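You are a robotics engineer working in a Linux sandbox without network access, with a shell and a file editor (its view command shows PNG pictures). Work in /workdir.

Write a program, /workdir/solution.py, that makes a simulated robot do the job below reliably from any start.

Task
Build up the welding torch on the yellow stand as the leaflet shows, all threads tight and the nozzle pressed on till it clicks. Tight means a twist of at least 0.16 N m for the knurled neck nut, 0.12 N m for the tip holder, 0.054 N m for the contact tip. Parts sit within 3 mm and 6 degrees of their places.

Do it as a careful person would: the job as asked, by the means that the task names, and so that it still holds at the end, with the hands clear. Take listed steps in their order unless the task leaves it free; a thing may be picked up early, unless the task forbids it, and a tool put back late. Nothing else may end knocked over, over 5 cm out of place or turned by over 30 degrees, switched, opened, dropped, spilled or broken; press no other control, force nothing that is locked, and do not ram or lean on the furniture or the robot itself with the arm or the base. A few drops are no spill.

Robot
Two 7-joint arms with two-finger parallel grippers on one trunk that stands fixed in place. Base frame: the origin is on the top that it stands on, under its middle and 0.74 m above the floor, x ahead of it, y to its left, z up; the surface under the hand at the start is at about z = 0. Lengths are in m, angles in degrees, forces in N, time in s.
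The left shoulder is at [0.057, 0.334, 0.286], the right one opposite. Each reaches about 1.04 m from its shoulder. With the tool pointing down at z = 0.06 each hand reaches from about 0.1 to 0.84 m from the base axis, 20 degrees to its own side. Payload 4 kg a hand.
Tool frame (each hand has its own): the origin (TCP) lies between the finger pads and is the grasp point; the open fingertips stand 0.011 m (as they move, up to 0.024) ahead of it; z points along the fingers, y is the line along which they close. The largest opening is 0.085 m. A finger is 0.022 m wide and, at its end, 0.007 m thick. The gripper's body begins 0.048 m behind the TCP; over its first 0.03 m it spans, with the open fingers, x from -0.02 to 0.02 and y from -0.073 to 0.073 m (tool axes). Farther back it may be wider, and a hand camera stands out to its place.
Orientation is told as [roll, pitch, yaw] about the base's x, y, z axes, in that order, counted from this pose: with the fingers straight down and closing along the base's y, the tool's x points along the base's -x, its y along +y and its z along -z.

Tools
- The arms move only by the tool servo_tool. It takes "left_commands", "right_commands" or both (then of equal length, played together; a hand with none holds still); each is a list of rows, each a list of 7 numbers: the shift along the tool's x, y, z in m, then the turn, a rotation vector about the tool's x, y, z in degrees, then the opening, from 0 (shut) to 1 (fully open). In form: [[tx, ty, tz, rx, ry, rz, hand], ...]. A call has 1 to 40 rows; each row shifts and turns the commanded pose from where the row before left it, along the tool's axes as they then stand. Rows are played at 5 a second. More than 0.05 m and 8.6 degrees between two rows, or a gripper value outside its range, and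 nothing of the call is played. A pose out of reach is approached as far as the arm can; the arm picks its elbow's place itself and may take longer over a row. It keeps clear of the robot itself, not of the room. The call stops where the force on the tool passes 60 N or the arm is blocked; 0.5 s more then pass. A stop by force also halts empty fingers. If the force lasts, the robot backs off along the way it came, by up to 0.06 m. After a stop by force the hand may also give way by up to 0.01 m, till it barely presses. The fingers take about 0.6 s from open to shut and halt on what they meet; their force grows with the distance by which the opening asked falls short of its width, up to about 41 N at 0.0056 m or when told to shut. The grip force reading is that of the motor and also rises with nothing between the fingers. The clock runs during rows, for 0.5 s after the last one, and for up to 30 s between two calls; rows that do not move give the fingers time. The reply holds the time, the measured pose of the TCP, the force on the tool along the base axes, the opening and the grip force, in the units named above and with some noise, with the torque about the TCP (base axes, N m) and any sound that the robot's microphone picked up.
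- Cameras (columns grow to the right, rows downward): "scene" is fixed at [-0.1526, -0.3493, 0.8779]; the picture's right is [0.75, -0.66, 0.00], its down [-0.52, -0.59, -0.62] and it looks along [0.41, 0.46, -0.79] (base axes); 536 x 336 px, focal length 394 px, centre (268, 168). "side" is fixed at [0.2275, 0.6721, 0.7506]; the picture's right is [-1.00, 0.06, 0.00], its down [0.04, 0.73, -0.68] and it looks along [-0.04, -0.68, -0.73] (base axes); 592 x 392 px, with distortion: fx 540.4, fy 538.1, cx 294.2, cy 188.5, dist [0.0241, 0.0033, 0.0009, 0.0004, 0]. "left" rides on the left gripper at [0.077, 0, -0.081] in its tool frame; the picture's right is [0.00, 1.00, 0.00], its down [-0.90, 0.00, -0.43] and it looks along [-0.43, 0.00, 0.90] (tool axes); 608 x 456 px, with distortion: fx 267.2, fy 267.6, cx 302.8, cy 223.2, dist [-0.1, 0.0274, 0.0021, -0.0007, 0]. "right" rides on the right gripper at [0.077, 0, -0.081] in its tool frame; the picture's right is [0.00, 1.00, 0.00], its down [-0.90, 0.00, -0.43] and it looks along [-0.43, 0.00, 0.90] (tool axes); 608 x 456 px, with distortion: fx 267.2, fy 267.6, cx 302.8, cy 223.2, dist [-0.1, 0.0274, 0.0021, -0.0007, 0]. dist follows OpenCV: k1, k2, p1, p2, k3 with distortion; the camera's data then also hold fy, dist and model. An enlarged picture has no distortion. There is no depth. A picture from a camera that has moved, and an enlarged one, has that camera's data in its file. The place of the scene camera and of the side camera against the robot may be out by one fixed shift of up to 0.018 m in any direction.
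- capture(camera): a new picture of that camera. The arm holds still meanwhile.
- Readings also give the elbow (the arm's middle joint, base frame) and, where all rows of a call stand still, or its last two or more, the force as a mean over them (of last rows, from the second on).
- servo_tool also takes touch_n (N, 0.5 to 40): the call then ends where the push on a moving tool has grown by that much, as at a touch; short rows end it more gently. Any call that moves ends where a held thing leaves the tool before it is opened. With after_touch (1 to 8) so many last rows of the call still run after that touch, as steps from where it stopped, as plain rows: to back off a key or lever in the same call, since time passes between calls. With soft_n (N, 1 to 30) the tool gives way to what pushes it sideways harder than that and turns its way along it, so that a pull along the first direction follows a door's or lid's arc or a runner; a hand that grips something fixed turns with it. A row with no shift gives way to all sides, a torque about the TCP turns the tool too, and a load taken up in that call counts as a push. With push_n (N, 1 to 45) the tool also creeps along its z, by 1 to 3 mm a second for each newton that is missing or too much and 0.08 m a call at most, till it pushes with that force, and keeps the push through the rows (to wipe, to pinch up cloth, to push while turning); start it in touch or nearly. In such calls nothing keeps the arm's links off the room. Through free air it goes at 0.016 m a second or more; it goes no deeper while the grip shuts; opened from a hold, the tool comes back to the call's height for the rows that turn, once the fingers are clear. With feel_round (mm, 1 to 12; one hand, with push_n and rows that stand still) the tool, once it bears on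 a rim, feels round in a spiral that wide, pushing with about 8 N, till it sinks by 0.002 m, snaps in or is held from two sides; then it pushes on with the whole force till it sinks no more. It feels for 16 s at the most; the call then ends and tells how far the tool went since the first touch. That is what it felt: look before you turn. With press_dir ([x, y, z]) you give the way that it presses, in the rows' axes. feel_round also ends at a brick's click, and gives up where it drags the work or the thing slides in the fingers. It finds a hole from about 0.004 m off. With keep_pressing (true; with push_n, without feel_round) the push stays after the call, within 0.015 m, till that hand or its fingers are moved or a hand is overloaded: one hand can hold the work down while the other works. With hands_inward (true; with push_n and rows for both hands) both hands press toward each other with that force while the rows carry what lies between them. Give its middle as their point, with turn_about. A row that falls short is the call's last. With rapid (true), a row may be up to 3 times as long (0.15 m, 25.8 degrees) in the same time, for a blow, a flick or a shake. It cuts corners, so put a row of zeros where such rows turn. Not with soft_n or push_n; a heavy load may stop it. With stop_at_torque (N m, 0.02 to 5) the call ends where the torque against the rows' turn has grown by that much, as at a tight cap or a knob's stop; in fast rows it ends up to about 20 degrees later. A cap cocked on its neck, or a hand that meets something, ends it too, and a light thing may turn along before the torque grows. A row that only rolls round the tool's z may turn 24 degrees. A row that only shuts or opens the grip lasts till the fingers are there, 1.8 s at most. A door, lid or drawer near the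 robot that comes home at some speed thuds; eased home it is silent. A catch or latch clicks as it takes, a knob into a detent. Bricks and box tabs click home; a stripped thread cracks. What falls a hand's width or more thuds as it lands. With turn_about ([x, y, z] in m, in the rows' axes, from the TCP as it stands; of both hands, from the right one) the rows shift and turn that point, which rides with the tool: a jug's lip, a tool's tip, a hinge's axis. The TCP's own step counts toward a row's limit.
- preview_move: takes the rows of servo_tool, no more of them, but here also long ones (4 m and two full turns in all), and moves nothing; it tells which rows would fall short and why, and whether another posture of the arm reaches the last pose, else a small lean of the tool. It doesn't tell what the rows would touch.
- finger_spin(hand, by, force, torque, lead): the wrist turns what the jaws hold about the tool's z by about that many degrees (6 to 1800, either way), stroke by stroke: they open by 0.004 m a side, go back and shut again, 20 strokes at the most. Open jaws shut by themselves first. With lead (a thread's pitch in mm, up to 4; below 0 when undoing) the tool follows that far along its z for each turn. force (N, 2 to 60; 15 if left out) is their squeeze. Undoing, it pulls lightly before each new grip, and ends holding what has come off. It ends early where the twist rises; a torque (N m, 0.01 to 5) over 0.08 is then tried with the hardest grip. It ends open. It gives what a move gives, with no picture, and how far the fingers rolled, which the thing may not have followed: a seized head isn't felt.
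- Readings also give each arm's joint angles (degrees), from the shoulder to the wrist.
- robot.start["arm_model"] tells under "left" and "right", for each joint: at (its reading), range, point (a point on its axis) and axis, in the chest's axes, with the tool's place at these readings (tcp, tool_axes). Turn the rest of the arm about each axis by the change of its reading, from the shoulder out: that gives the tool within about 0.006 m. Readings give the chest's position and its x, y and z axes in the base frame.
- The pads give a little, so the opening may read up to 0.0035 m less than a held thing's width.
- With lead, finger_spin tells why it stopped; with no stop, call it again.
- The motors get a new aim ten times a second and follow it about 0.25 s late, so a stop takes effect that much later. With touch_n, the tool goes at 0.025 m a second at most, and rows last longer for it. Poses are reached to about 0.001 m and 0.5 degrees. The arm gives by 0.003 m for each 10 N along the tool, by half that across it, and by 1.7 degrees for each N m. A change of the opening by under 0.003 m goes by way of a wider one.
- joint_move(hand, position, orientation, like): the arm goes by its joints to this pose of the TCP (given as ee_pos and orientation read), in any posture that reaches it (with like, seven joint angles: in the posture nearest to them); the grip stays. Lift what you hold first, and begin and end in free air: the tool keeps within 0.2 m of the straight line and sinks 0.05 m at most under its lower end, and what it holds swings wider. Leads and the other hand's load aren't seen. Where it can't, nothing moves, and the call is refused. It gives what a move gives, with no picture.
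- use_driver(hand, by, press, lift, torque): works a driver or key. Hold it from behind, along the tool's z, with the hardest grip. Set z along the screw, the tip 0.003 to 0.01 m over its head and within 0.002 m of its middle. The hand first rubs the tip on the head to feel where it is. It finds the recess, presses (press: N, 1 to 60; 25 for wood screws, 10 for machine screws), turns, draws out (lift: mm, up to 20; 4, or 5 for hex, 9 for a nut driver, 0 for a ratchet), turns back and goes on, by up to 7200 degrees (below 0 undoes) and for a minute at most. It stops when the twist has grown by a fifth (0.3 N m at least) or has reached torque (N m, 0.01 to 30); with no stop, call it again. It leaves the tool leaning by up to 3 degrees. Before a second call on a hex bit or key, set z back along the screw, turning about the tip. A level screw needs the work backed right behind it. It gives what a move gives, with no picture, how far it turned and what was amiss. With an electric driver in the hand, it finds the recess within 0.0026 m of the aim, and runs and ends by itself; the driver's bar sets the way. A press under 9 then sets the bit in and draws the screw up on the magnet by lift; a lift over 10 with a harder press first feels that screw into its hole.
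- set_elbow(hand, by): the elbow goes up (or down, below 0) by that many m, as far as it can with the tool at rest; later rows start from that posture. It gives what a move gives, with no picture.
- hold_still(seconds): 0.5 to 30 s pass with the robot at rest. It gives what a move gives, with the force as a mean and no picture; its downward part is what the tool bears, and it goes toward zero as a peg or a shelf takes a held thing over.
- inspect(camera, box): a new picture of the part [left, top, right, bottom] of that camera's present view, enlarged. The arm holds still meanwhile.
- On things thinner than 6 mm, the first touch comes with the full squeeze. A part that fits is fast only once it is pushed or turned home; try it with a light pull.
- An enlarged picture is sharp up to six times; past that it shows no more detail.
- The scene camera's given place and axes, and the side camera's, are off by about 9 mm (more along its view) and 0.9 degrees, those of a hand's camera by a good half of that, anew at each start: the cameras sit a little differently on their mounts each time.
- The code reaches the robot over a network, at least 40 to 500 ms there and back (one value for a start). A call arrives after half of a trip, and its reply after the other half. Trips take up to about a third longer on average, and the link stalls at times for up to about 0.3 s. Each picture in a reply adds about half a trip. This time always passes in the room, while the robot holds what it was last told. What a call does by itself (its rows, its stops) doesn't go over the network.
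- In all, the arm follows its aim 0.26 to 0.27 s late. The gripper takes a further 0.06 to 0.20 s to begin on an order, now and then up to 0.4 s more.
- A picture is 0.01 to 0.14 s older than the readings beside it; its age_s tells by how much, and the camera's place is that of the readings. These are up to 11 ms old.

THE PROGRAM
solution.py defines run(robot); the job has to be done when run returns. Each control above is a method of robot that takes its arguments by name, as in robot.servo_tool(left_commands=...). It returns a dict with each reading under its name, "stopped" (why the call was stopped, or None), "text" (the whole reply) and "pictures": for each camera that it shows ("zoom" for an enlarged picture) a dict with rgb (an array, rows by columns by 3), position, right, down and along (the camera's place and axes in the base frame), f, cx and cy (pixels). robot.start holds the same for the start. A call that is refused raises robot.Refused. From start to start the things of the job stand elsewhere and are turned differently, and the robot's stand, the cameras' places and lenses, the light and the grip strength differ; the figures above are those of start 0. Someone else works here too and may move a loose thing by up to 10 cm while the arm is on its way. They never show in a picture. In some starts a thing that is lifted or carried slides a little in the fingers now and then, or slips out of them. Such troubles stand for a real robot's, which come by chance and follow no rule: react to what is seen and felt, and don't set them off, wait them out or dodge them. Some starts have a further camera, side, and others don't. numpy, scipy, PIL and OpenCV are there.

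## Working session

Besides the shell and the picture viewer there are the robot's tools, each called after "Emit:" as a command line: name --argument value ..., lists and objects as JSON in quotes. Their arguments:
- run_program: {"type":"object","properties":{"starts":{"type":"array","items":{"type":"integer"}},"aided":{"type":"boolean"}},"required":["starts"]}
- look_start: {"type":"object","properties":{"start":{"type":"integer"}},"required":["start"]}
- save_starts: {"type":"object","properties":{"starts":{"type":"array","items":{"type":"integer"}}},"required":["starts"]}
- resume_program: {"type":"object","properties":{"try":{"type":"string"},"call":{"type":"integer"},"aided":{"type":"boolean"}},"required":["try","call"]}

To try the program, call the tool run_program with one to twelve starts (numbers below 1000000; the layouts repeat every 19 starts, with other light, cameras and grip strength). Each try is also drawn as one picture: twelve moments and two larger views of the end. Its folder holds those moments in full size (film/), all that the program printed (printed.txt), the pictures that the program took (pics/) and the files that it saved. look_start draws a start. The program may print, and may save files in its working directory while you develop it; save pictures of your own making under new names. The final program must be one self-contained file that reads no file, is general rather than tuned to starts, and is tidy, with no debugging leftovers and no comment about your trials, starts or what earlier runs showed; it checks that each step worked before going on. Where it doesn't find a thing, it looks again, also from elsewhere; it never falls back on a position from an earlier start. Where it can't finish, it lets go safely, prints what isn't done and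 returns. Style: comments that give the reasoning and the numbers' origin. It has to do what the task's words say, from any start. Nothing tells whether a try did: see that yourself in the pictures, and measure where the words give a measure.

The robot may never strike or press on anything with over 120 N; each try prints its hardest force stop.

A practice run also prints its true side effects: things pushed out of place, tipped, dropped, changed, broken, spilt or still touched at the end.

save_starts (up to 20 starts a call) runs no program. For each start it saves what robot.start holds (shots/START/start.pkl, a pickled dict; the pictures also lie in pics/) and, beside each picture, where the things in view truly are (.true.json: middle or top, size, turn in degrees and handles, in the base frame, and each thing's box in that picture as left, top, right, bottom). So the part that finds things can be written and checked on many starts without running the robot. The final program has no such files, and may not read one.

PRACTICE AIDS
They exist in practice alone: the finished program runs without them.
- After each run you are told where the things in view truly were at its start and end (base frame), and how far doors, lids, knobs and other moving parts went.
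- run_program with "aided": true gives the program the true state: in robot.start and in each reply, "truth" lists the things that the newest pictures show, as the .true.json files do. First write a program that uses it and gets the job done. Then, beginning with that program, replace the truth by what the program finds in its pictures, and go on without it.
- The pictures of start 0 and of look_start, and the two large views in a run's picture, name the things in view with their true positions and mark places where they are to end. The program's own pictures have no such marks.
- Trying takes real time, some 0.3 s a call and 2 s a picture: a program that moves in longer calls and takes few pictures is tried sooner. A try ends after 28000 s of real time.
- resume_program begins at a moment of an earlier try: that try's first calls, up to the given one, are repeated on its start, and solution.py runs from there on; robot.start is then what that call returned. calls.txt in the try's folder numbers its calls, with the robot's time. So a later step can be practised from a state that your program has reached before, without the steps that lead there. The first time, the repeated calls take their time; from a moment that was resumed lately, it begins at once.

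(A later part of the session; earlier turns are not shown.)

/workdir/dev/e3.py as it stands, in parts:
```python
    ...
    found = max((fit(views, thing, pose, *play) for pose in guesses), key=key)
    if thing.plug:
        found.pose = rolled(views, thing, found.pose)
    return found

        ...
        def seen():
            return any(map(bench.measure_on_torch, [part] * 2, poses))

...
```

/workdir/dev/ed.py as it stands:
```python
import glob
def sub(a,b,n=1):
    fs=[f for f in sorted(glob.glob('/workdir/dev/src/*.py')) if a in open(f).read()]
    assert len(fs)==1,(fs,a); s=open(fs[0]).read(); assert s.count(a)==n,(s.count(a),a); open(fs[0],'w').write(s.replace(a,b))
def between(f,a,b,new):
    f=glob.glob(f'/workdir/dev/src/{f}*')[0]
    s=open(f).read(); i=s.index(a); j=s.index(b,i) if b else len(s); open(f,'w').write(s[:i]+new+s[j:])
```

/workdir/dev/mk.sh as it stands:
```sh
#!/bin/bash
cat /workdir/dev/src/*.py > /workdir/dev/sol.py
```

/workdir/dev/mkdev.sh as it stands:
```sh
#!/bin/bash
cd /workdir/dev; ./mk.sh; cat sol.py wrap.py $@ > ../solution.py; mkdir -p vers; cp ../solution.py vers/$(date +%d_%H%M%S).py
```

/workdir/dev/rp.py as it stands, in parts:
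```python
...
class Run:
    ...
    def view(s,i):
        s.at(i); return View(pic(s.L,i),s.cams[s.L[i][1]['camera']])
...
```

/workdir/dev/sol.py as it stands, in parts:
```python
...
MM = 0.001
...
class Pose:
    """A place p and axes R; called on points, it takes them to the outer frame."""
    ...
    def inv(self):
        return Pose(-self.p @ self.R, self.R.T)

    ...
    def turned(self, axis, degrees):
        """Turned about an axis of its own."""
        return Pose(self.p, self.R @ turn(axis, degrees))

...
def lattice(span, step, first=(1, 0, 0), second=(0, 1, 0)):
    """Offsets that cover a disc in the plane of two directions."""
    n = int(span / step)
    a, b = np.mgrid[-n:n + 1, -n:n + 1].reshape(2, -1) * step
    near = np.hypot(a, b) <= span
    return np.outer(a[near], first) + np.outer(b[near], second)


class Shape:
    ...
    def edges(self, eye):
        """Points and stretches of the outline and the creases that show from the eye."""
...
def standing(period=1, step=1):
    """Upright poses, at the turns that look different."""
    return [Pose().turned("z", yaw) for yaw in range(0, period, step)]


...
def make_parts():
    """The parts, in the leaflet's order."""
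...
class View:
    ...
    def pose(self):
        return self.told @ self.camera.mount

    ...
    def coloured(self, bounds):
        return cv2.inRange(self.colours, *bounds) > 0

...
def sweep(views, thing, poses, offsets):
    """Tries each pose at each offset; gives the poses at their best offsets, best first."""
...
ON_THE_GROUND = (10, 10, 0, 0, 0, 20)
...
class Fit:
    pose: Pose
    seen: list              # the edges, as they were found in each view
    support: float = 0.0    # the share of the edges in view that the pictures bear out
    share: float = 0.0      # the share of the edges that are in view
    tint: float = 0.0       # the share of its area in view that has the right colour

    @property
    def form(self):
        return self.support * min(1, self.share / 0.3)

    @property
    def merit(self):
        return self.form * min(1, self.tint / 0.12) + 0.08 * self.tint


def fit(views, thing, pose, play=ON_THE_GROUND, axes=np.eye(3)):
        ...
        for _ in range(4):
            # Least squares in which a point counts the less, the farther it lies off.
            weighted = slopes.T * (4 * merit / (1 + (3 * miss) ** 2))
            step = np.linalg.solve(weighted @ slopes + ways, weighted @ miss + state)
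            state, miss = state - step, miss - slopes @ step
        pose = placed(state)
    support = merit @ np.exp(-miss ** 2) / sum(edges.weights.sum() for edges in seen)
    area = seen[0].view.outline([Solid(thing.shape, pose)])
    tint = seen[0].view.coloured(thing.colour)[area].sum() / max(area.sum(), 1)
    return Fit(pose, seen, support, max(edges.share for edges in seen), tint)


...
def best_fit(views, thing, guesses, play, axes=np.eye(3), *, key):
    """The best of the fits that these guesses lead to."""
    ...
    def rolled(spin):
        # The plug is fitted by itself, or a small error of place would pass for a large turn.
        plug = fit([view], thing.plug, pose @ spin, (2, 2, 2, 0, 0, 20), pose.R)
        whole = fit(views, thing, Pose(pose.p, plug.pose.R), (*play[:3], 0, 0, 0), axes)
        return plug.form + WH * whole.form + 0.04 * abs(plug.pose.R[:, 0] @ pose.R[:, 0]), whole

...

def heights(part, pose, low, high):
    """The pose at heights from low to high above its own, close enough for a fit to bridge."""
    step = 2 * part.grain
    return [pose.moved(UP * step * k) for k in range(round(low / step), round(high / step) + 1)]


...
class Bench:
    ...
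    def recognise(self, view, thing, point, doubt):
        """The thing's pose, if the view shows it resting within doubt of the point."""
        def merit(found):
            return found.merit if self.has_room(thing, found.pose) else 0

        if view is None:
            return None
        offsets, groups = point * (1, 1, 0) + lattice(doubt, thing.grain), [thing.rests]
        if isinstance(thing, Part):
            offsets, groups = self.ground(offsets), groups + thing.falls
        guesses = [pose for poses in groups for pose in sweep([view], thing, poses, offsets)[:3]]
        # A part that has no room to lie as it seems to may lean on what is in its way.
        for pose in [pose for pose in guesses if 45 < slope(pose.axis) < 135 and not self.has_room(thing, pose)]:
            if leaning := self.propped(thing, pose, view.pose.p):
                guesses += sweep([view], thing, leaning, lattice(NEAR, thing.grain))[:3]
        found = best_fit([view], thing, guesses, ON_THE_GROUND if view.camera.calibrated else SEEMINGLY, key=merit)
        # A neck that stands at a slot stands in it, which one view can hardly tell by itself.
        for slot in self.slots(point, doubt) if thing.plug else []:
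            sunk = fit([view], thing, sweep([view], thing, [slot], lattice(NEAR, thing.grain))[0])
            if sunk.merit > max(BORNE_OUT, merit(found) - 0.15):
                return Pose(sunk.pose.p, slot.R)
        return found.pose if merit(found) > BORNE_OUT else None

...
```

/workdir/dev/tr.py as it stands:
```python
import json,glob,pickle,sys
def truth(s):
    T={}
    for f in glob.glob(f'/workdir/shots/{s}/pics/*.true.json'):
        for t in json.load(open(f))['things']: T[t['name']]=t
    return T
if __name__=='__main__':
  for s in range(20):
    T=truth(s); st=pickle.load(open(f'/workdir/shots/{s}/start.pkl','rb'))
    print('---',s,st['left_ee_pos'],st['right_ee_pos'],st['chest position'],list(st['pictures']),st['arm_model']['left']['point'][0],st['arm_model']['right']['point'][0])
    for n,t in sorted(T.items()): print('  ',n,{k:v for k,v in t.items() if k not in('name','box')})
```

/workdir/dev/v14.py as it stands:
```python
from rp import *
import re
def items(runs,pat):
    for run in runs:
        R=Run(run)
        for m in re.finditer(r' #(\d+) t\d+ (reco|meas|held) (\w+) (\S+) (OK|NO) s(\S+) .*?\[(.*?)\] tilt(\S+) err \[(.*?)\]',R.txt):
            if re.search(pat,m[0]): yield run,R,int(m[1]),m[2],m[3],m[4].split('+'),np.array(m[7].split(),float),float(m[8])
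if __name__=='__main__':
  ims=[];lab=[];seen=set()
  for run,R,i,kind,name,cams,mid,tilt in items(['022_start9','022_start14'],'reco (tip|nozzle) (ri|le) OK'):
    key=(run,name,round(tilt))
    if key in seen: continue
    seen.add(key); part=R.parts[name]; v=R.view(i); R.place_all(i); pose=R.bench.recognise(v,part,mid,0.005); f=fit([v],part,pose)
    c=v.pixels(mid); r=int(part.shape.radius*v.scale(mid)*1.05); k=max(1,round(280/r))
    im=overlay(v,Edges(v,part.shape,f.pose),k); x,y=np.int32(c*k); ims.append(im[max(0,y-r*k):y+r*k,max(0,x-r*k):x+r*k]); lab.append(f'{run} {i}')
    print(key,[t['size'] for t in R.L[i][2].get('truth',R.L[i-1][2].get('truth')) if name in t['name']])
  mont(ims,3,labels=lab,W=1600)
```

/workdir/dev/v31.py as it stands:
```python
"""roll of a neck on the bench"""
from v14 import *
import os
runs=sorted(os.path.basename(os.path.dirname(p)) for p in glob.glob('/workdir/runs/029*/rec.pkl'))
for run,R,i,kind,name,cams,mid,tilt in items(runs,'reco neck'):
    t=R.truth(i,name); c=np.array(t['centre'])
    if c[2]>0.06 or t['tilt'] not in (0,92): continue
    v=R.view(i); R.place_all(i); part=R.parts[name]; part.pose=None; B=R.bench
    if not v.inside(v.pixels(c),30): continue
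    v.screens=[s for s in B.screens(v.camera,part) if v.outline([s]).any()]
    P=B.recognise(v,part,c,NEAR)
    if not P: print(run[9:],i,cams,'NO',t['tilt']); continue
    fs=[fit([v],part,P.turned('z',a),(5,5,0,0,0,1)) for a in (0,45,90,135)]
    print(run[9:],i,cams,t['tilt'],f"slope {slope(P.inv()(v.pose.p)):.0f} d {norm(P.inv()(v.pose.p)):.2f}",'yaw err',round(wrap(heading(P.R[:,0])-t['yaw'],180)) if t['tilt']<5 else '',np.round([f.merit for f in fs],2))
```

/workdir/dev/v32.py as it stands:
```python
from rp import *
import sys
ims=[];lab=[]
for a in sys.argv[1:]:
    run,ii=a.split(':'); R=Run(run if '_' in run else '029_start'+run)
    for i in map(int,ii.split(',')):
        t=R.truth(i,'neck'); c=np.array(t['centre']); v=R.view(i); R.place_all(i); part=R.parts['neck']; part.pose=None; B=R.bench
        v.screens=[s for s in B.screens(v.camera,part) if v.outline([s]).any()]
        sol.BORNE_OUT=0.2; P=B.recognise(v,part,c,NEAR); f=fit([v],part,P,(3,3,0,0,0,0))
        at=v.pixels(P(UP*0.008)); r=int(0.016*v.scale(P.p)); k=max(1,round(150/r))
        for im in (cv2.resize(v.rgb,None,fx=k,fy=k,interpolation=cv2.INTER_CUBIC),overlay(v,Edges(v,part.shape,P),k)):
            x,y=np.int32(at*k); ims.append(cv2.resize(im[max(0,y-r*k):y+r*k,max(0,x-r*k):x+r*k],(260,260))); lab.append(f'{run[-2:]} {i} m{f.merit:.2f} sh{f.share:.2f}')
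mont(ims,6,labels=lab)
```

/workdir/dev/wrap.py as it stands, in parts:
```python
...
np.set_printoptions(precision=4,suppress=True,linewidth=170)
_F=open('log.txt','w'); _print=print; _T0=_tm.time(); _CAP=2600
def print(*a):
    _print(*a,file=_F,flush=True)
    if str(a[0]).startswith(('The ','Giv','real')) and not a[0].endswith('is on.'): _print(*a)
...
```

View /workdir/dev/m.png

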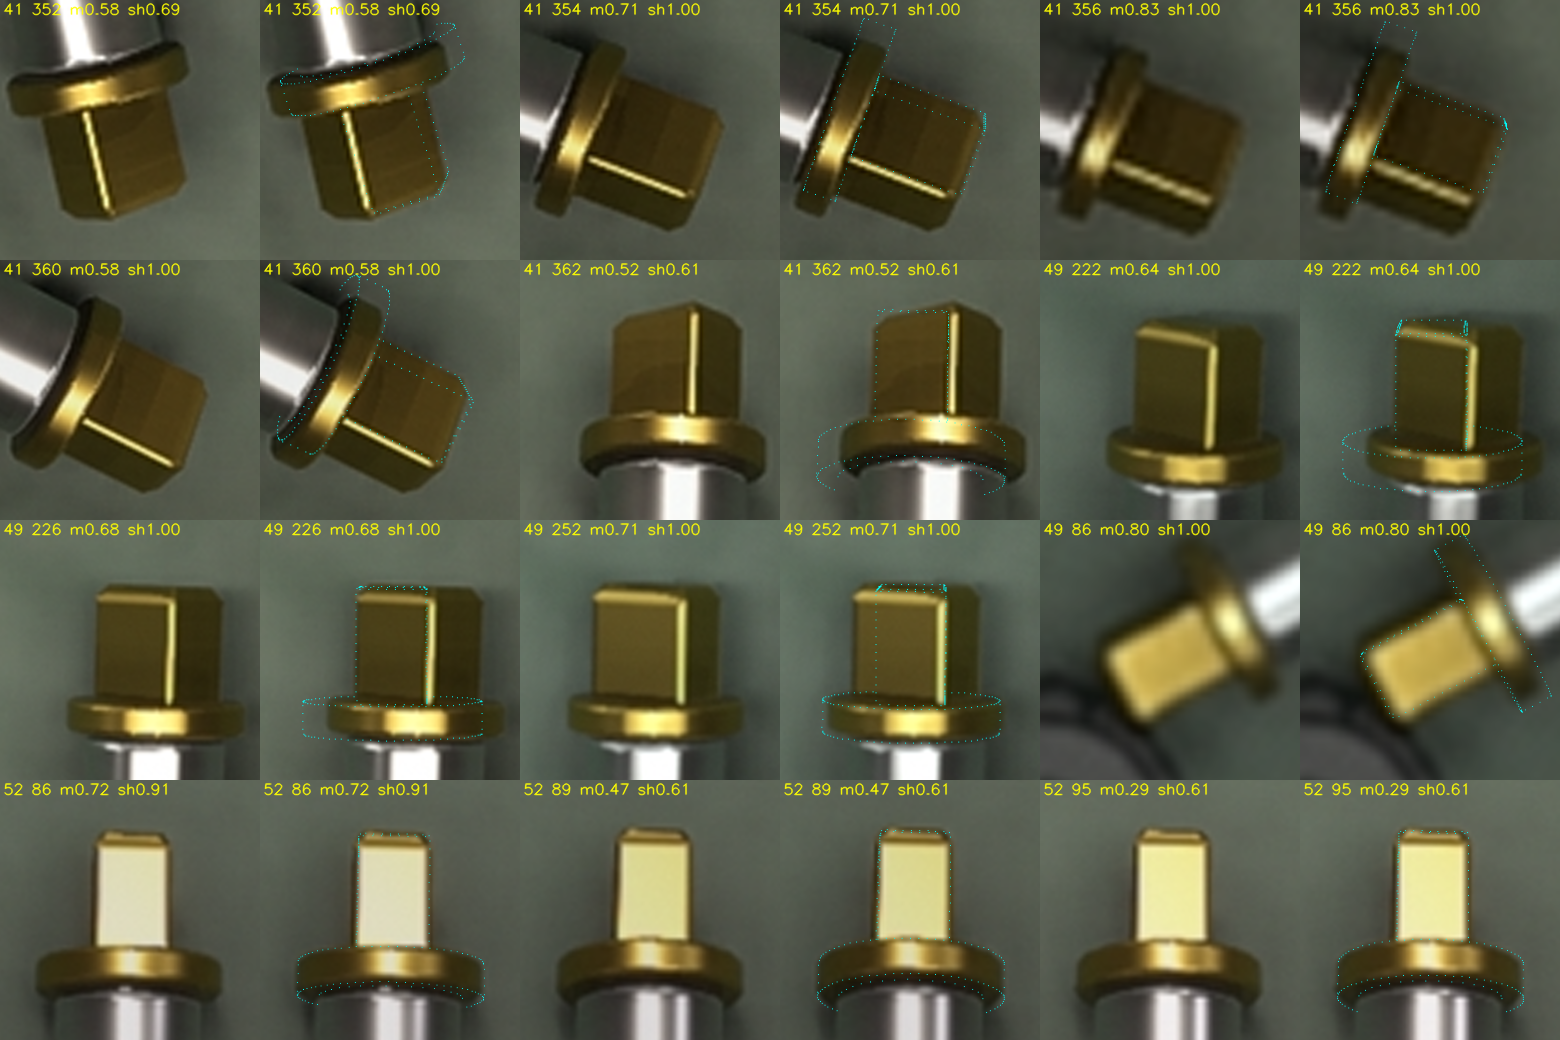

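```bash
cd /workdir/dev; export OMP_NUM_THREADS=1 OPENBLAS_NUM_THREADS=1; cat > e6.py <<'E'
from ed import *
sub('''        found = best_fit([view], thing, guesses, ON_THE_GROUND if''','''        if thing.plug:
            guesses = [pose @ spin for pose in guesses for spin in standing(180, 45)]
        found = best_fit([view], thing, guesses, ON_THE_GROUND if''')
sub("tint = seen[0].view.coloured(thing.colour)[area].sum() / max(area.sum(), 1)","tint = seen[0].view.coloured(thing.colour)[area].sum() / max(area.sum() * thing.shape.matt.mean(), 1)")
sub("max(edges.share for edges in seen), tint)","max(edges.share for edges in seen), min(tint, 1))")
sub("# the share of its area in view that has the right colour","# the share of its matt area that has the right colour")
sub("WH=2\n",""); sub("WH * whole","2 * whole")
E
python e6.py; ./mk.sh; python -c "
import sol; print(sol.make_parts()[0].shape.matt.mean())"
(python v32.py 41:352,354,356,360,362 49:222,226,252,86 52:86,89,95 & python v31.py > /tmp/b.txt 2>&1; wait); grep -v "\] 0 " /tmp/b.txt | sed 's/yaw err//; s/slope//'; grep "\] 0 " /tmp/b.txt | awk '$6>28{printf "%s ",$11}'
```

```text
0.36607142857142855
41 352 ['le'] 92  79 d 0.30   [0.78 0.54 0.56 0.57]
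41 354 ['le'] 92  87 d 0.32   [0.74 0.69 0.69 0.85]
41 356 ['le'] 92  87 d 0.32   [0.95 0.84 0.84 0.82]
41 358 ['le'] 92  73 d 0.27   [0.78 0.52 0.54 0.56]
41 360 ['le'] 92  77 d 0.29   [0.75 0.58 0.61 0.59]
41 362 ['le'] 92  73 d 0.27   [0.78 0.51 0.54 0.49]
49 79 ['le'] 92  133 d 0.78   [0.84 0.61 0.52 0.62]
49 83 ['ri'] 92  88 d 0.28   [0.77 0.62 0.62 0.61]
49 86 ['ri'] 92  88 d 0.28   [0.85 0.72 0.75 0.77]
49 87 ['ri'] 92  88 d 0.28   [0.85 0.72 0.75 0.78]
49 90 ['ri'] 92  111 d 0.20   [0.81 0.62 0.6  0.62]
49 104 ['ri'] 92  45 d 0.24   [0.72 0.63 0.61 0.61]
49 220 ['ri'] 92  97 d 0.58   [0.83 0.65 0.82 0.74]
49 222 ['ri'] 92  98 d 0.25   [0.68 0.56 0.59 0.74]
49 226 ['le'] 92  90 d 0.26   [0.81 0.67 0.72 0.7 ]
49 250 ['ri'] 92  96 d 0.58   [0.82 0.66 0.76 0.75]
49 252 ['ri'] 92  93 d 0.25   [0.74 0.73 0.68 0.69]
52 79 ['si'] 92  118 d 0.80   [0.82 0.74 0.66 0.71]
52 80 ['le'] 92  51 d 0.79   [0.71 0.71 0.71 0.71]
52 83 ['ri'] 92  73 d 0.76   [0.76 0.74 0.76 0.74]
52 86 ['ri'] 92  77 d 0.27   [0.74 0.57 0.6  0.56]
52 89 ['ri'] 92  73 d 0.27   [0.74 0.52 0.53 0.48]
52 92 ['ri'] 92  82 d 0.29   [0.73 0.56 0.61 0.58]
52 95 ['ri'] 92  73 d 0.27   [0.74 0.5  0.52 0.49]
4 -2 -3 0 -1 -2 -2 28 1 -1 
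```

View /workdir/dev/m.png

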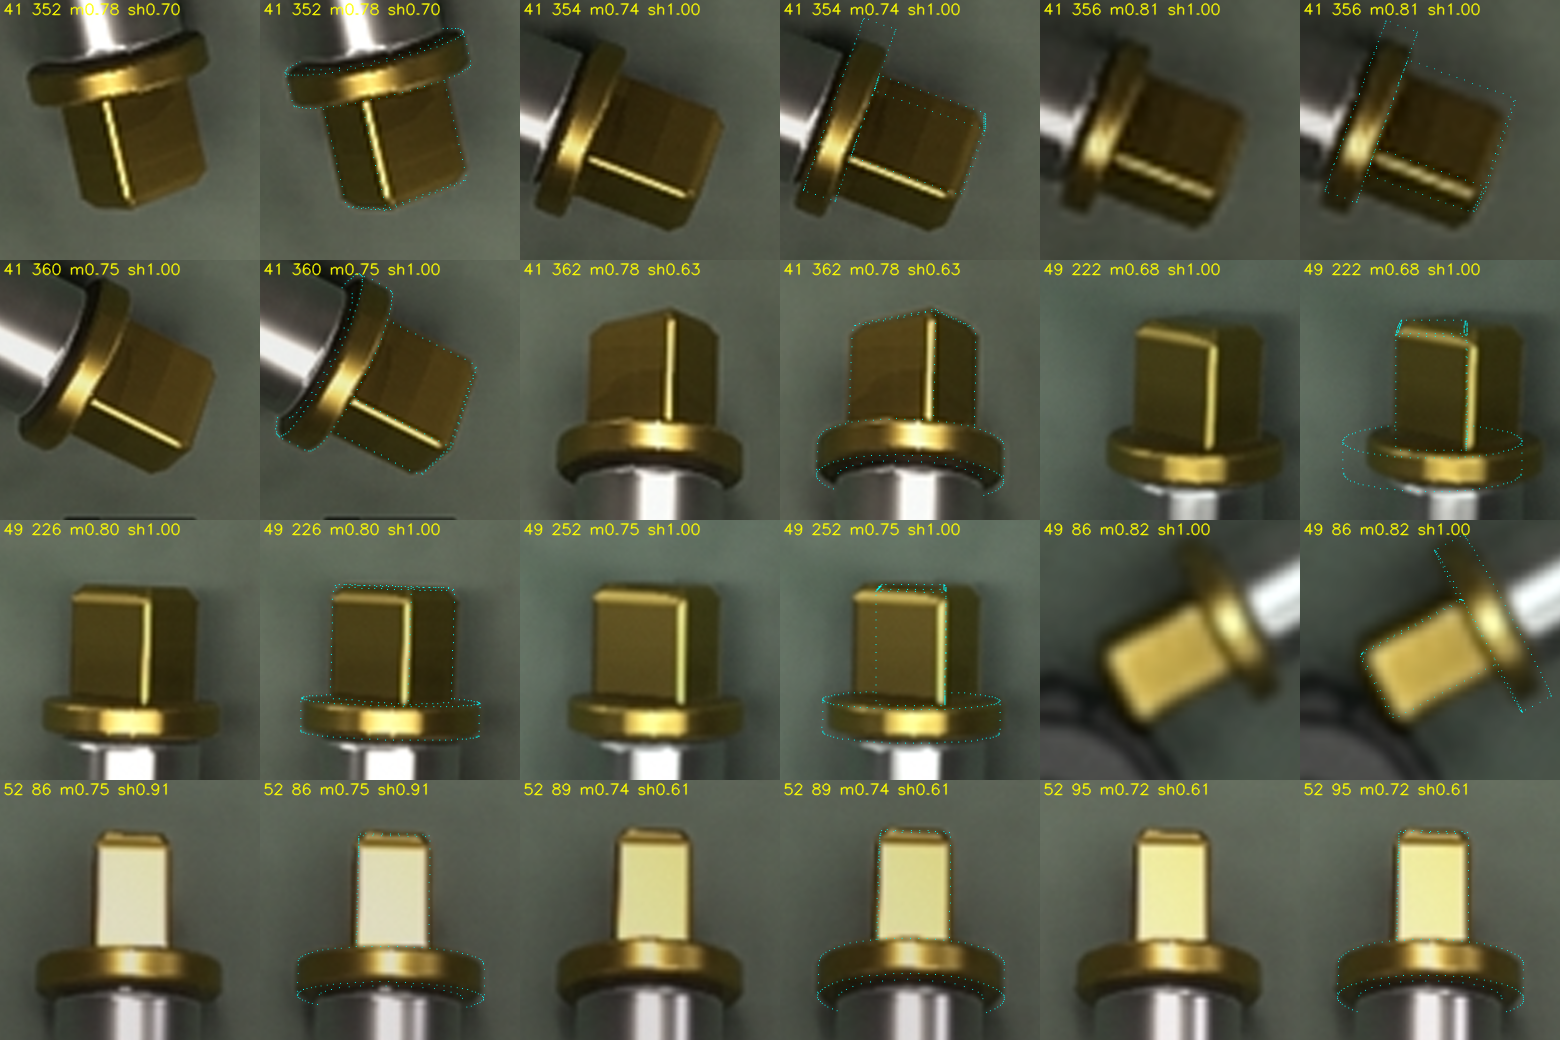

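```bash
cd /workdir/dev; export OMP_NUM_THREADS=1 OPENBLAS_NUM_THREADS=1; cat > e7.py <<'E'
from ed import *
sub('''        if thing.plug:
            guesses = [pose @ spin for pose in guesses for spin in standing(180, 45)]
        found = best_fit([view], thing, guesses, ON_THE_GROUND if''','''        if thing.plug:
            guesses = [sweep([view], thing, variants(thing, pose), lattice(5 * MM, MM))[0] for pose in guesses]
        found = best_fit([view], thing, guesses, ON_THE_GROUND if''')
sub('''def heights(part''','''def variants(neck, pose):
    """The neck at each roll and swung a little; at a wrong roll, a fit clings to one face of its plug."""
    middle = Pose(pose(neck.shape.middle))
    return [middle.turned("z", swing) @ middle.inv() @ pose @ spin
            for swing in (-5, -2.5, 0, 2.5, 5) for spin in standing(180, 30)]


def heights(part''')
E
python e7.py; ./mk.sh
(time python v32.py 41:352,354,356,360,362 49:222,226,252,86 52:86,89,95 & python v31.py > /tmp/b.txt 2>&1; wait); grep -v "\] 0 " /tmp/b.txt | sed 's/yaw err//; s/slope//'; grep "\] 0 " /tmp/b.txt | awk '$6>28{printf "%s ",$11}'
```

```text
41 352 ['le'] 92  79 d 0.30   [0.77 0.54 0.6  0.57]
41 354 ['le'] 92  87 d 0.32   [0.86 0.73 0.76 0.73]
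41 356 ['le'] 92  87 d 0.32   [0.95 0.82 0.88 0.88]
41 358 ['le'] 92  73 d 0.27   [0.78 0.52 0.54 0.51]
41 360 ['le'] 92  77 d 0.29   [0.75 0.57 0.61 0.59]
41 362 ['le'] 92  73 d 0.27   [0.78 0.52 0.54 0.49]
49 79 ['le'] 92  133 d 0.78   [0.84 0.61 0.53 0.62]
49 83 ['ri'] 92  88 d 0.28   [0.77 0.62 0.61 0.62]
49 86 ['ri'] 92  88 d 0.28   [0.85 0.71 0.75 0.77]
49 87 ['ri'] 92  88 d 0.28   [0.85 0.72 0.75 0.78]
49 90 ['ri'] 92  111 d 0.20   [0.8  0.63 0.6  0.62]
49 104 ['ri'] 92  45 d 0.24   [0.71 0.59 0.59 0.6 ]
49 220 ['ri'] 92  97 d 0.58   [0.83 0.65 0.81 0.74]
49 222 ['ri'] 92  98 d 0.25   [0.76 0.63 0.7  0.63]
49 226 ['le'] 92  90 d 0.26   [0.81 0.68 0.71 0.7 ]
49 250 ['ri'] 92  96 d 0.58   [0.82 0.65 0.76 0.75]
49 252 ['ri'] 92  93 d 0.25   [0.73 0.68 0.76 0.67]
52 79 ['si'] 92  118 d 0.80   [0.82 0.74 0.66 0.71]
52 80 ['le'] 92  51 d 0.79   [0.7  0.71 0.71 0.71]
52 83 ['ri'] 92  73 d 0.76   [0.76 0.74 0.76 0.75]
52 86 ['ri'] 92  77 d 0.27   [0.74 0.55 0.6  0.55]
52 89 ['ri'] 92  73 d 0.27   [0.74 0.53 0.55 0.48]
52 92 ['ri'] 92  82 d 0.29   [0.73 0.56 0.61 0.58]
52 95 ['ri'] 92  73 d 0.27   [0.73 0.5  0.47 0.49]
4 -2 -5 0 -1 -2 -2 52 2 -1 
real	0m16.615s
user	0m15.905s
sys	0m0.568s
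```

```bash
cd /workdir/dev; export OMP_NUM_THREADS=1 OPENBLAS_NUM_THREADS=1; cat v20.py | head -40; (python fake.py 0 3 8 > /tmp/a.txt 2>&1 & timeout 500 python v20.py 028 > /tmp/b.txt 2>&1; wait); cut -c1-400 /tmp/a.txt; tail -20 /tmp/b.txt
```

```text
"""regression of recognise / measure_on_torch on recorded pictures: python v20.py PREFIX [kind]"""
from v14 import *
import os,sys,collections
runs=sorted(os.path.basename(os.path.dirname(p)) for p in glob.glob('/workdir/runs/%s*/rec.pkl'%sys.argv[1]))
F=[]; _f=sol.fit
def fit(v,th,*a,**k):
    f=_f(v,th,*a,**k)
    if th.name!='plug': F.append(f)
    return f
sol.fit=fit
POS=collections.defaultdict(list); NEG=collections.defaultdict(list); ERR=collections.defaultdict(list)
for run,R,i,kind,name,cams,mid,tilt in items(runs,sys.argv[2] if len(sys.argv)>2 else 'reco|meas'):
    if name not in R.parts: continue
    t=R.truth(i,name); part=R.parts[name]; R.at(i); R.place_all(i); B=R.bench; part.pose=None
    views=[R.view(j) for j in range(i-len(cams)+1,i+1)]
    for v in views: v.screens=[s for s in B.screens(v.camera,part) if v.outline([s]).any()]
    del F[:]; tag=f'{run[1:3]}/{run[9:]}#{i}'
    if kind=='reco':
        there=norm(mid-t['centre'])<0.02; pose=B.recognise(views[0],part,mid,0.015); m=max(f.merit for f in F)
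    else:
        if any(a.holds(part.band) and norm(a.tool.p-t['centre'])<0.05 for a in R.arms.values()) or norm((mid-B.stand.pose.p)[:2])>0.02: continue
        there=norm((B.stand.pose.p-t['centre'])[:2])<0.01; B.close_ups=lambda *a:views
        pose=B.measure_on_torch(part,B.on_torch(t['foot_top_z'][0]+0.001 if there else part.rest).turned('z',(t['yaw']-heading(B.stand.pose.R[:,0]))*there)); m=max(f.form for f in F)
    (POS if there else NEG)[kind,name].append((round(m,2),tag))
    if there and pose:
        e=(pose(part.shape.middle)-t['centre'])*1e3; ERR[kind,name].append(e)
        if abs(slope(pose.axis)-t['tilt'])>20: print('WRONG TILT',tag,name,slope(pose.axis),t['tilt'])
f=lambda L:' '.join(f'{m}@{t}' for m,t in L)
for k in sorted(POS):
    e=np.array(ERR[k]); print(*k,len(POS[k]),'med',np.median([m for m,t in POS[k]]).round(2),'low',f(sorted(POS[k])[:3]),'| neg',len(NEG[k]),f(sorted(NEG[k])[-2:]),'| err',np.median(abs(e),0).round(1),'z',e[:,2].min().round(1),e[:,2].max().round(1))
## 0 [neck l 10 z80 7s] [nut l 30 z27 6s] <l -20 arc 285 4s> [insulator r 0 z30 1s] [holder l 0 z41 1s] <r -10 arc 300 0s> [diffuser r 0 z28 0s] [tip l -20 z45 2s] <r 0 arc 285 0s> [nozzle r 10 z30 6s] 
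   The torch is built up. lssrllllrrrr2222222222222222222 sim 827 calls 228 pics 74 cpu 32
## 3 [neck r -10 z80 6s] [nut r -30 z27 5s] <r -30 arc 165 3s> [insulator r 0 z30 1s] [holder r 0 z39 0s] <l 0 arc 240 1s> [diffuser r -10 z30 1s] [tip r -10 z34 1s] <r 0 arc 285 0s> [nozzle r 0 z30 7s] 
   The torch is built up. lsrlslllrrrr11111111121111111111 sim 799 calls 234 pics 55 cpu 30
## 8 [neck r 20 z81 2s] [nut r 40 z27 3s] <r -20 arc 300 3s> [insulator r -10 z30 1s] [holder r 0 z39 1s] <r 0 arc 240 1s> [diffuser r 0 z28 1s] [tip r 0 z33 1s] <r 0 arc 285 0s> [nozzle r 10 z30 14s] 
   The torch is built up. lssrrrrr222222222222222222 sim 680 calls 203 pics 67 cpu 31
meas diffuser 6 med 0.72 low 0.61@28/9#338 0.68@28/1#257 0.71@28/6#273 | neg 0  | err [0.1 0.3 0.5] z -0.9 -0.2
meas holder 13 med 0.76 low 0.42@28/1#185 0.65@28/2#319 0.68@28/6#205 | neg 0  | err [0.3 0.1 0.4] z -0.7 0.7
meas insulator 7 med 0.64 low 0.6@28/6#177 0.61@28/4#176 0.62@28/1#154 | neg 3 0.29@28/4#142 0.29@28/4#149 | err [0.2 0.4 0.3] z -0.6 0.9
meas neck 7 med 0.73 low 0.7@28/6#71 0.71@28/4#71 0.72@28/9#169 | neg 6 0.3@28/9#89 0.34@28/9#82 | err [0.3 0.1 1. ] z -1.3 1.0
meas nozzle 12 med 0.82 low 0.59@28/1#335 0.61@28/1#342 0.76@28/9#470 | neg 0  | err [0.3 0.2 0.3] z -0.8 1.7
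meas nut 12 med 0.68 low 0.56@28/6#150 0.62@28/9#208 0.64@28/4#128 | neg 3 0.27@28/9#160 0.27@28/9#165 | err [0.3 0.5 1.1] z -2.5 1.2
meas tip 12 med 0.74 low 0.55@28/1#279 0.55@28/1#314 0.61@28/7#268 | neg 0  | err [0.1 0.3 0.4] z -0.6 0.7
reco diffuser 13 med 0.76 low 0.69@28/9#52 0.72@28/7#50 0.73@28/4#73 | neg 2 0.19@28/6#50 0.28@28/9#51 | err [0.5 0.3 0. ] z 0.0 0.0
reco holder 17 med 0.78 low 0.66@28/6#185 0.66@28/6#188 0.69@28/1#49 | neg 2 0.0@28/6#183 0.27@28/6#180 | err [0.4 0.4 0. ] z 0.0 0.0
reco insulator 16 med 0.72 low 0.64@28/4#161 0.64@28/6#152 0.65@28/4#131 | neg 0  | err [0.4 0.4 0. ] z 0.0 0.0
reco neck 21 med 0.77 low 0.63@28/2#95 0.68@28/9#129 0.69@28/2#145 | neg 37 0.55@28/2#107 0.57@28/2#105 | err [0.4 0.4 0. ] z -1.6 0.1
reco nozzle 16 med 0.88 low 0.72@28/4#369 0.72@28/7#229 0.74@28/2#324 | neg 0  | err [0.5 0.3 0.5] z -0.5 -0.5
reco nut 15 med 0.76 low 0.7@28/2#178 0.71@28/9#151 0.73@28/1#76 | neg 5 0.22@28/9#176 0.46@28/9#46 | err [0.8 0.5 0.5] z -0.5 -0.5
reco tip 21 med 0.79 low 0.72@28/9#345 0.73@28/7#51 0.74@28/9#358 | neg 22 0.24@28/9#67 0.41@28/9#68 | err [0.4 0.5 0. ] z -0.4 0.0
```

```bash
cd /workdir/dev; sed -i 's/_CAP=2600/_CAP=3000/' wrap.py; ./mkdev.sh drop.py
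```

```text
(no output)
```

Emit:
run_program --starts '[41,54,53,55]' --aided true

```text
start 41: the program ran to its end; ended at 355 s after 140 calls; force stops 0; side effects: ts nut is still touched; picture: runs/030_start41/film.png
truly, at the start (base frame, m): torch neck middle [0.299, -0.461, 0.065], turned -68.0 degrees; insulator middle [0.289, 0.156, 0.007], turned 153.0 degrees; gas diffuser middle [0.049, 0.178, 0.007], turned 74.0 degrees; knurled neck nut middle [0.066, -0.173, 0.01], turned -143.0 degrees; tip holder middle [0.279, 0.016, 0.014], turned -80.0 degrees; contact tip middle [0.255, -0.542, 0.016], turned 131.0 degrees; gas nozzle middle [0.357, -0.044, 0.034], turned 57.0 degrees; leaflet middle [0.544, -0.239, 0.133], turned -106.0 degrees; nylon block middle [0.287, -0.433, 0.012], turned -68.0 degrees; green hammer head middle [0.2, -1.089, 0.011], turned -82.0 degrees
truly, at the end (base frame, m): torch neck middle [0.19, -0.14, 0.138], turned -88.0 degrees; insulator middle [0.289, 0.156, 0.007], turned 153.0 degrees; gas diffuser middle [0.049, 0.178, 0.007], turned 74.0 degrees; knurled neck nut middle [0.126, -0.144, 0.284], turned 156.0 degrees; tip holder middle [0.279, 0.016, 0.014], turned -80.0 degrees; contact tip middle [0.255, -0.542, 0.016], turned 131.0 degrees; gas nozzle middle [0.357, -0.044, 0.034], turned 57.0 degrees; nylon block middle [0.287, -0.433, 0.012], turned -68.0 degrees
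The knurled neck nut: there is no free way for the left arm.
The knurled neck nut: there is no free way for the left arm.
The knurled neck nut: there is no free way for the left arm.
The knurled neck nut: there is no free way for the left arm.
The knurled neck nut: there is no free way for the left arm.
The knurled neck nut: there is no free way for the left arm.
The knurled neck nut: there is no free way for the left arm.
The knurled neck nut: there is no free way for the left arm.
The knurled neck nut: there is no free way for the left arm.
Giving up: the knurled neck nut will not go on. Not done: knurled neck nut, insulator, tip holder, gas diffuser, contact tip, gas nozzle
The hands are not clear: there is no free way for the left arm.
real 404 cpu 62 sim 355.2 calls 141

start 54: the program ran to its end; ended at 1813 s after 769 calls; force stops 0; side effects: none; picture: runs/030_start54/film.png
truly, at the start (base frame, m): torch neck middle [0.291, -0.529, 0.065], turned -106.0 degrees; insulator middle [0.086, 0.1, 0.007], turned 55.0 degrees; gas diffuser middle [0.254, 0.162, 0.007], turned 42.0 degrees; knurled neck nut middle [0.316, 0.138, 0.01], turned 145.0 degrees; tip holder middle [0.271, -0.296, 0.014], turned -58.0 degrees; contact tip middle [0.2, -0.345, 0.016], turned 160.0 degrees; gas nozzle middle [0.281, -0.031, 0.034], turned -81.0 degrees; leaflet middle [0.5, -0.126, 0.133], turned -100.0 degrees; nylon block middle [0.3, -0.5, 0.012], turned -106.0 degrees
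truly, at the end (base frame, m): torch neck middle [0.24, -0.14, 0.138], turned -92.0 degrees; insulator middle [0.24, -0.14, 0.179], turned -162.0 degrees; gas diffuser middle [0.24, -0.14, 0.205], turned -101.0 degrees; knurled neck nut middle [0.24, -0.14, 0.098], turned 102.0 degrees; tip holder middle [0.24, -0.14, 0.2], turned -111.0 degrees; contact tip middle [0.24, -0.14, 0.224], turned -27.0 degrees; gas nozzle middle [0.24, -0.14, 0.208], turned 162.0 degrees
The contact tip: it turns without coming tight.
The torch is built up.
real 2776 cpu 147 sim 1812.9 calls 770

start 53: the program ran to its end; ended at 1317 s after 475 calls; force stops 0; side effects: none; picture: runs/030_start53/film.png
truly, at the start (base frame, m): torch neck middle [0.315, -0.315, 0.065], turned -71.0 degrees; insulator middle [0.211, 0.27, 0.007], turned 123.0 degrees; gas diffuser middle [0.154, 0.138, 0.007], turned 79.0 degrees; knurled neck nut middle [0.228, 0.117, 0.01], turned 38.0 degrees; tip holder middle [0.213, 0.055, 0.014], turned 68.0 degrees; contact tip middle [0.114, -0.167, 0.016], turned -55.0 degrees; gas nozzle middle [0.239, 0.335, 0.034], turned 14.0 degrees; leaflet middle [0.523, -0.013, 0.133], turned -78.0 degrees; nylon block middle [0.305, -0.287, 0.012], turned -71.0 degrees
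truly, at the end (base frame, m): torch neck middle [0.19, -0.04, 0.138], turned -92.0 degrees; insulator middle [0.19, -0.04, 0.179], turned 159.0 degrees; gas diffuser middle [0.19, -0.04, 0.205], turned 32.0 degrees; knurled neck nut middle [0.19, -0.04, 0.098], turned 98.0 degrees; tip holder middle [0.19, -0.04, 0.2], turned 70.0 degrees; contact tip middle [0.19, -0.04, 0.224], turned 144.0 degrees; gas nozzle middle [0.19, -0.039, 0.208], turned -27.0 degrees
The insulator: the fingers closed to 0 mm, which is not its width.
The torch is built up.
real 1623 cpu 141 sim 1316.8 calls 476

start 55: the program ran to its end; ended at 1027 s after 395 calls; force stops 0; side effects: none; picture: runs/030_start55/film.png
truly, at the start (base frame, m): torch neck middle [0.334, 0.268, 0.065], turned 153.0 degrees; insulator middle [0.553, 0.203, 0.007], turned -50.0 degrees; gas diffuser middle [0.665, 0.313, 0.007], turned -169.0 degrees; knurled neck nut middle [0.824, 0.159, 0.01], turned -19.0 degrees; tip holder middle [0.4, 0.105, 0.014], turned 132.0 degrees; contact tip middle [0.417, 0.043, 0.016], turned -86.0 degrees; gas nozzle middle [0.7, 0.066, 0.034], turned 85.0 degrees; leaflet middle [0.663, -0.145, 0.133], turned 177.0 degrees; nylon block middle [0.361, 0.255, 0.012], turned 153.0 degrees
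truly, at the end (base frame, m): torch neck middle [0.56, 0.11, 0.138], turned -2.0 degrees; insulator middle [0.56, 0.11, 0.179], turned 27.0 degrees; gas diffuser middle [0.56, 0.11, 0.205], turned 164.0 degrees; knurled neck nut middle [0.56, 0.11, 0.098], turned -36.0 degrees; tip holder middle [0.56, 0.11, 0.2], turned 115.0 degrees; contact tip middle [0.56, 0.11, 0.224], turned -87.0 degrees; gas nozzle middle [0.56, 0.109, 0.208], turned -169.0 degrees
The torch is built up.
real 1366 cpu 109 sim 1027.2 calls 396
```

```bash
cd /workdir/runs; grep -v "^   #" 030_start41/log.txt | tail -32 | cut -c1-150 | head -24; echo; grep -v "^   #" 030_start54/log.txt | sed -n '/diffuser is on/,$p' | cut -c1-150 | head -60
```

```text
 #83 t197 reco neck le OK s0.74 sh1.00 c0.66 alt0.23 [ 0.3062 -0.2799  0.055 ] tilt0.0 err [0.2 0.1 0. ] T0 1.2s
PLAN torch neck left lean -10 [ 0.3072 -0.2795  0.07  ] q [-63.  61.  50. -11.  70. -80.]
 #85 t213 reco block le OK s0.82 sh1.00 c0.75 alt0.00 [ 0.287  -0.4337  0.012 ] tilt0.0 err [-0.  -0.7 -0. ] T0 0.1s
 #86 t213 reco neck le OK s0.65 sh1.00 c0.89 alt0.33 [ 0.3064 -0.28    0.055 ] tilt0.0 err [ 0.4 -0.  -0. ] T0 0.5s
 #92 t233 held neck le OK s0.76 sh0.87 c0.34 alt0.00 [ 0.1891 -0.141   0.2109] tilt0.2 err [0.1 0.  0.9] T0 1.3s
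 #100 t249 meas neck le+ri OK s0.74 sh0.83 c0.91 alt0.00 [ 0.1897 -0.1399  0.1383] tilt0.2 err [-0.3  0.1  0.3] T0 1.7s
The torch neck is on.
PLAN knurled neck nut left lean -30 [ 0.0731 -0.1787  0.0274] q [-76.  60.  71. -22.  73. -35.]
 #103 t270 reco nut le OK s0.70 sh1.00 c0.54 alt0.44 [ 0.0661 -0.1735  0.0095] tilt0.0 err [ 0.1 -0.5 -0.5] T0 0.2s
The DROP knurled neck nut way [0.1115, -0.1733, 0.1691]
The knurled neck nut: it slipped out of the fingers.
 #112 t288 meas nut le+ri NO s0.31 sh0.68 c0.13 alt0.00 [ 0.1902 -0.1396  0.1009] tilt1.0 err [64.2  5.4 81.9] T90 1.2s
 #115 t294 meas nut le+ri NO s0.21 sh0.90 c0.11 alt0.00 [ 0.1897 -0.14    0.0945] tilt1.0 err [63.7  5.  75.5] T90 1.5s
 #117 t294 meas nut le+si NO s0.27 sh1.00 c0.83 alt0.00 [ 0.1885 -0.1402  0.1911] tilt15.6 err [ 62.5   4.8 172.1] T90 1.7s
 #119 t294 meas neck le+si OK s0.73 sh0.92 c0.66 alt0.00 [ 0.1897 -0.1401  0.1386] tilt0.2 err [-0.3 -0.1  0.6] T0 1.7s
 #127 t313 reco block ri OK s0.84 sh1.00 c0.86 alt0.00 [ 0.2864 -0.4349  0.012 ] tilt0.0 err [-0.6 -1.9  0. ] T0 0.3s
 #128 t313 reco nut le OK s0.60 sh1.00 c0.51 alt0.49 [ 0.1252 -0.1447  0.0187] tilt90.0 err [-0.8  0.3 -0.3] T90 0.6s
 #131 t327 reco nut le OK s0.74 sh1.00 c0.69 alt0.23 [ 0.1254 -0.1453  0.0187] tilt90.0 err [-0.6 -0.3 -0.3] T90 0.3s
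PLAN knurled neck nut left lean 80 [ 0.1175 -0.152   0.0356] q [-94.  47.  95.  24.  46.  -0.]
 #134 t339 reco nut le OK s0.60 sh1.00 c0.58 alt0.38 [ 0.1258 -0.145   0.0187] tilt90.0 err [-0.2  0.  -0.3] T90 0.3s
The knurled neck nut: there is no free way for the left arm.
The knurled neck nut: there is no free way for the left arm.
The knurled neck nut: there is no free way for the left arm.
The knurled neck nut: there is no free way for the left arm.

The gas diffuser is on.
PLAN contact tip left lean -10 [ 0.2029 -0.3444  0.0341] q [-74.  68.  41. -11.  71. -86.]
 #394 t1022 reco tip le OK s0.82 sh1.00 c0.87 alt0.41 [ 0.2001 -0.3453  0.016 ] tilt0.0 err [ 0.1 -0.3  0. ] T0 0.2s
The DROP contact tip way [0.2327, -0.2861, 0.1778]
The contact tip: it slipped out of the fingers.
 #403 t1039 meas tip le+sc NO s0.16 sh0.93 c0.08 alt0.00 [ 0.2427 -0.1413  0.2238] tilt12.1 err [ 20.7 146.7 218.8] T90 0.9s
 #406 t1043 meas tip le+si NO s0.25 sh0.90 c0.08 alt0.00 [ 0.2406 -0.1375  0.2246] tilt12.6 err [ 18.6 150.5 219.6] T90 0.9s
 #408 t1043 meas tip le+si NO s0.25 sh0.91 c0.08 alt0.00 [ 0.2403 -0.1375  0.2244] tilt12.2 err [ 18.3 150.5 219.4] T90 0.8s
 #410 t1043 meas diffuser le+sc OK s0.78 sh1.00 c0.69 alt0.00 [ 0.2397 -0.14    0.205 ] tilt1.4 err [-0.3  0.  -0. ] T0 0.6s
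 #419 t1059 reco block ri OK s0.68 sh0.85 c0.71 alt0.00 [ 0.3007 -0.5006  0.012 ] tilt0.0 err [ 0.7 -0.6  0. ] T0 0.3s
 #420 t1059 reco tip si OK s0.74 sh1.00 c0.89 alt0.18 [ 0.2213 -0.291   0.005 ] tilt90.0 err [-0.7 -3.   0. ] T90 0.4s
 #423 t1074 reco tip le OK s0.64 sh1.00 c0.90 alt0.35 [ 0.2216 -0.2886  0.005 ] tilt90.0 err [-0.4 -0.6  0. ] T90 0.2s
PLAN contact tip left lean -80 [ 0.2189 -0.282   0.0276] q [-76.  54.  77.   2.  40. -11.]
 #425 t1079 reco tip le OK s0.68 sh1.00 c0.91 alt0.49 [ 0.2214 -0.2886  0.005 ] tilt90.0 err [-0.6 -0.6  0. ] T90 0.2s
 #433 t1099 held tip le+si OK s0.58 sh0.85 c0.52 alt0.00 [ 0.2392 -0.1402  0.2634] tilt0.2 err [ 0.2 -1.2  0.4] T1 1.1s
 #436 t1103 held tip le+si OK s0.57 sh0.85 c0.57 alt0.00 [ 0.2404 -0.1398  0.2645] tilt0.1 err [0.4 0.2 0.5] T1 0.6s
 #446 t1119 meas tip le+si OK s0.62 sh0.83 c0.78 alt0.00 [ 0.2398 -0.1407  0.2276] tilt1.4 err [-0.2 -0.7 -0.4] T0 0.8s
STROKES right lean 0 z 0.2446 arc 285
The contact tip: it turns without coming tight.
 #730 t1697 meas tip ri+si OK s0.76 sh0.95 c0.83 alt0.00 [ 0.2392 -0.1402  0.2238] tilt0.5 err [-0.8 -0.2 -0.2] T0 0.8s
STROKES right lean 0 z 0.2406 arc 285
The contact tip holds a twist of 0.09 N m.
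 #742 t1734 meas tip ri+sc OK s0.76 sh0.96 c0.83 alt0.00 [ 0.2398 -0.1403  0.2242] tilt0.2 err [-0.2 -0.3  0.2] T0 0.8s
The contact tip is on.
PLAN gas nozzle right lean 0 [ 0.2802 -0.0326  0.033 ] q [  53.   35.  121.    0.   24. -139.]
 #744 t1751 reco nozzle ri OK s0.76 sh1.00 c0.79 alt0.37 [ 0.2812 -0.0314  0.0335] tilt0.0 err [ 0.2 -0.4 -0.5] T0 0.2s
 #751 t1768 held nozzle ri+si OK s0.70 sh0.87 c0.69 alt0.00 [ 0.2403 -0.1404  0.3309] tilt0.4 err [-0.7 -1.4  0.9] T1 1.5s
 #760 t1790 meas nozzle ri+sc OK s0.88 sh1.00 c0.60 alt0.00 [ 0.2394 -0.1403  0.2126] tilt1.3 err [-0.6 -0.3 -0.4] T1 0.6s
 #767 t1804 meas nozzle ri+sc OK s0.88 sh0.98 c0.62 alt0.00 [ 0.24   -0.1398  0.2084] tilt0.9 err [-0.   0.2  0.4] T0 0.6s
The gas nozzle is on.
The torch is built up.
real 2776 cpu 147 sim 1812.9 calls 770
```

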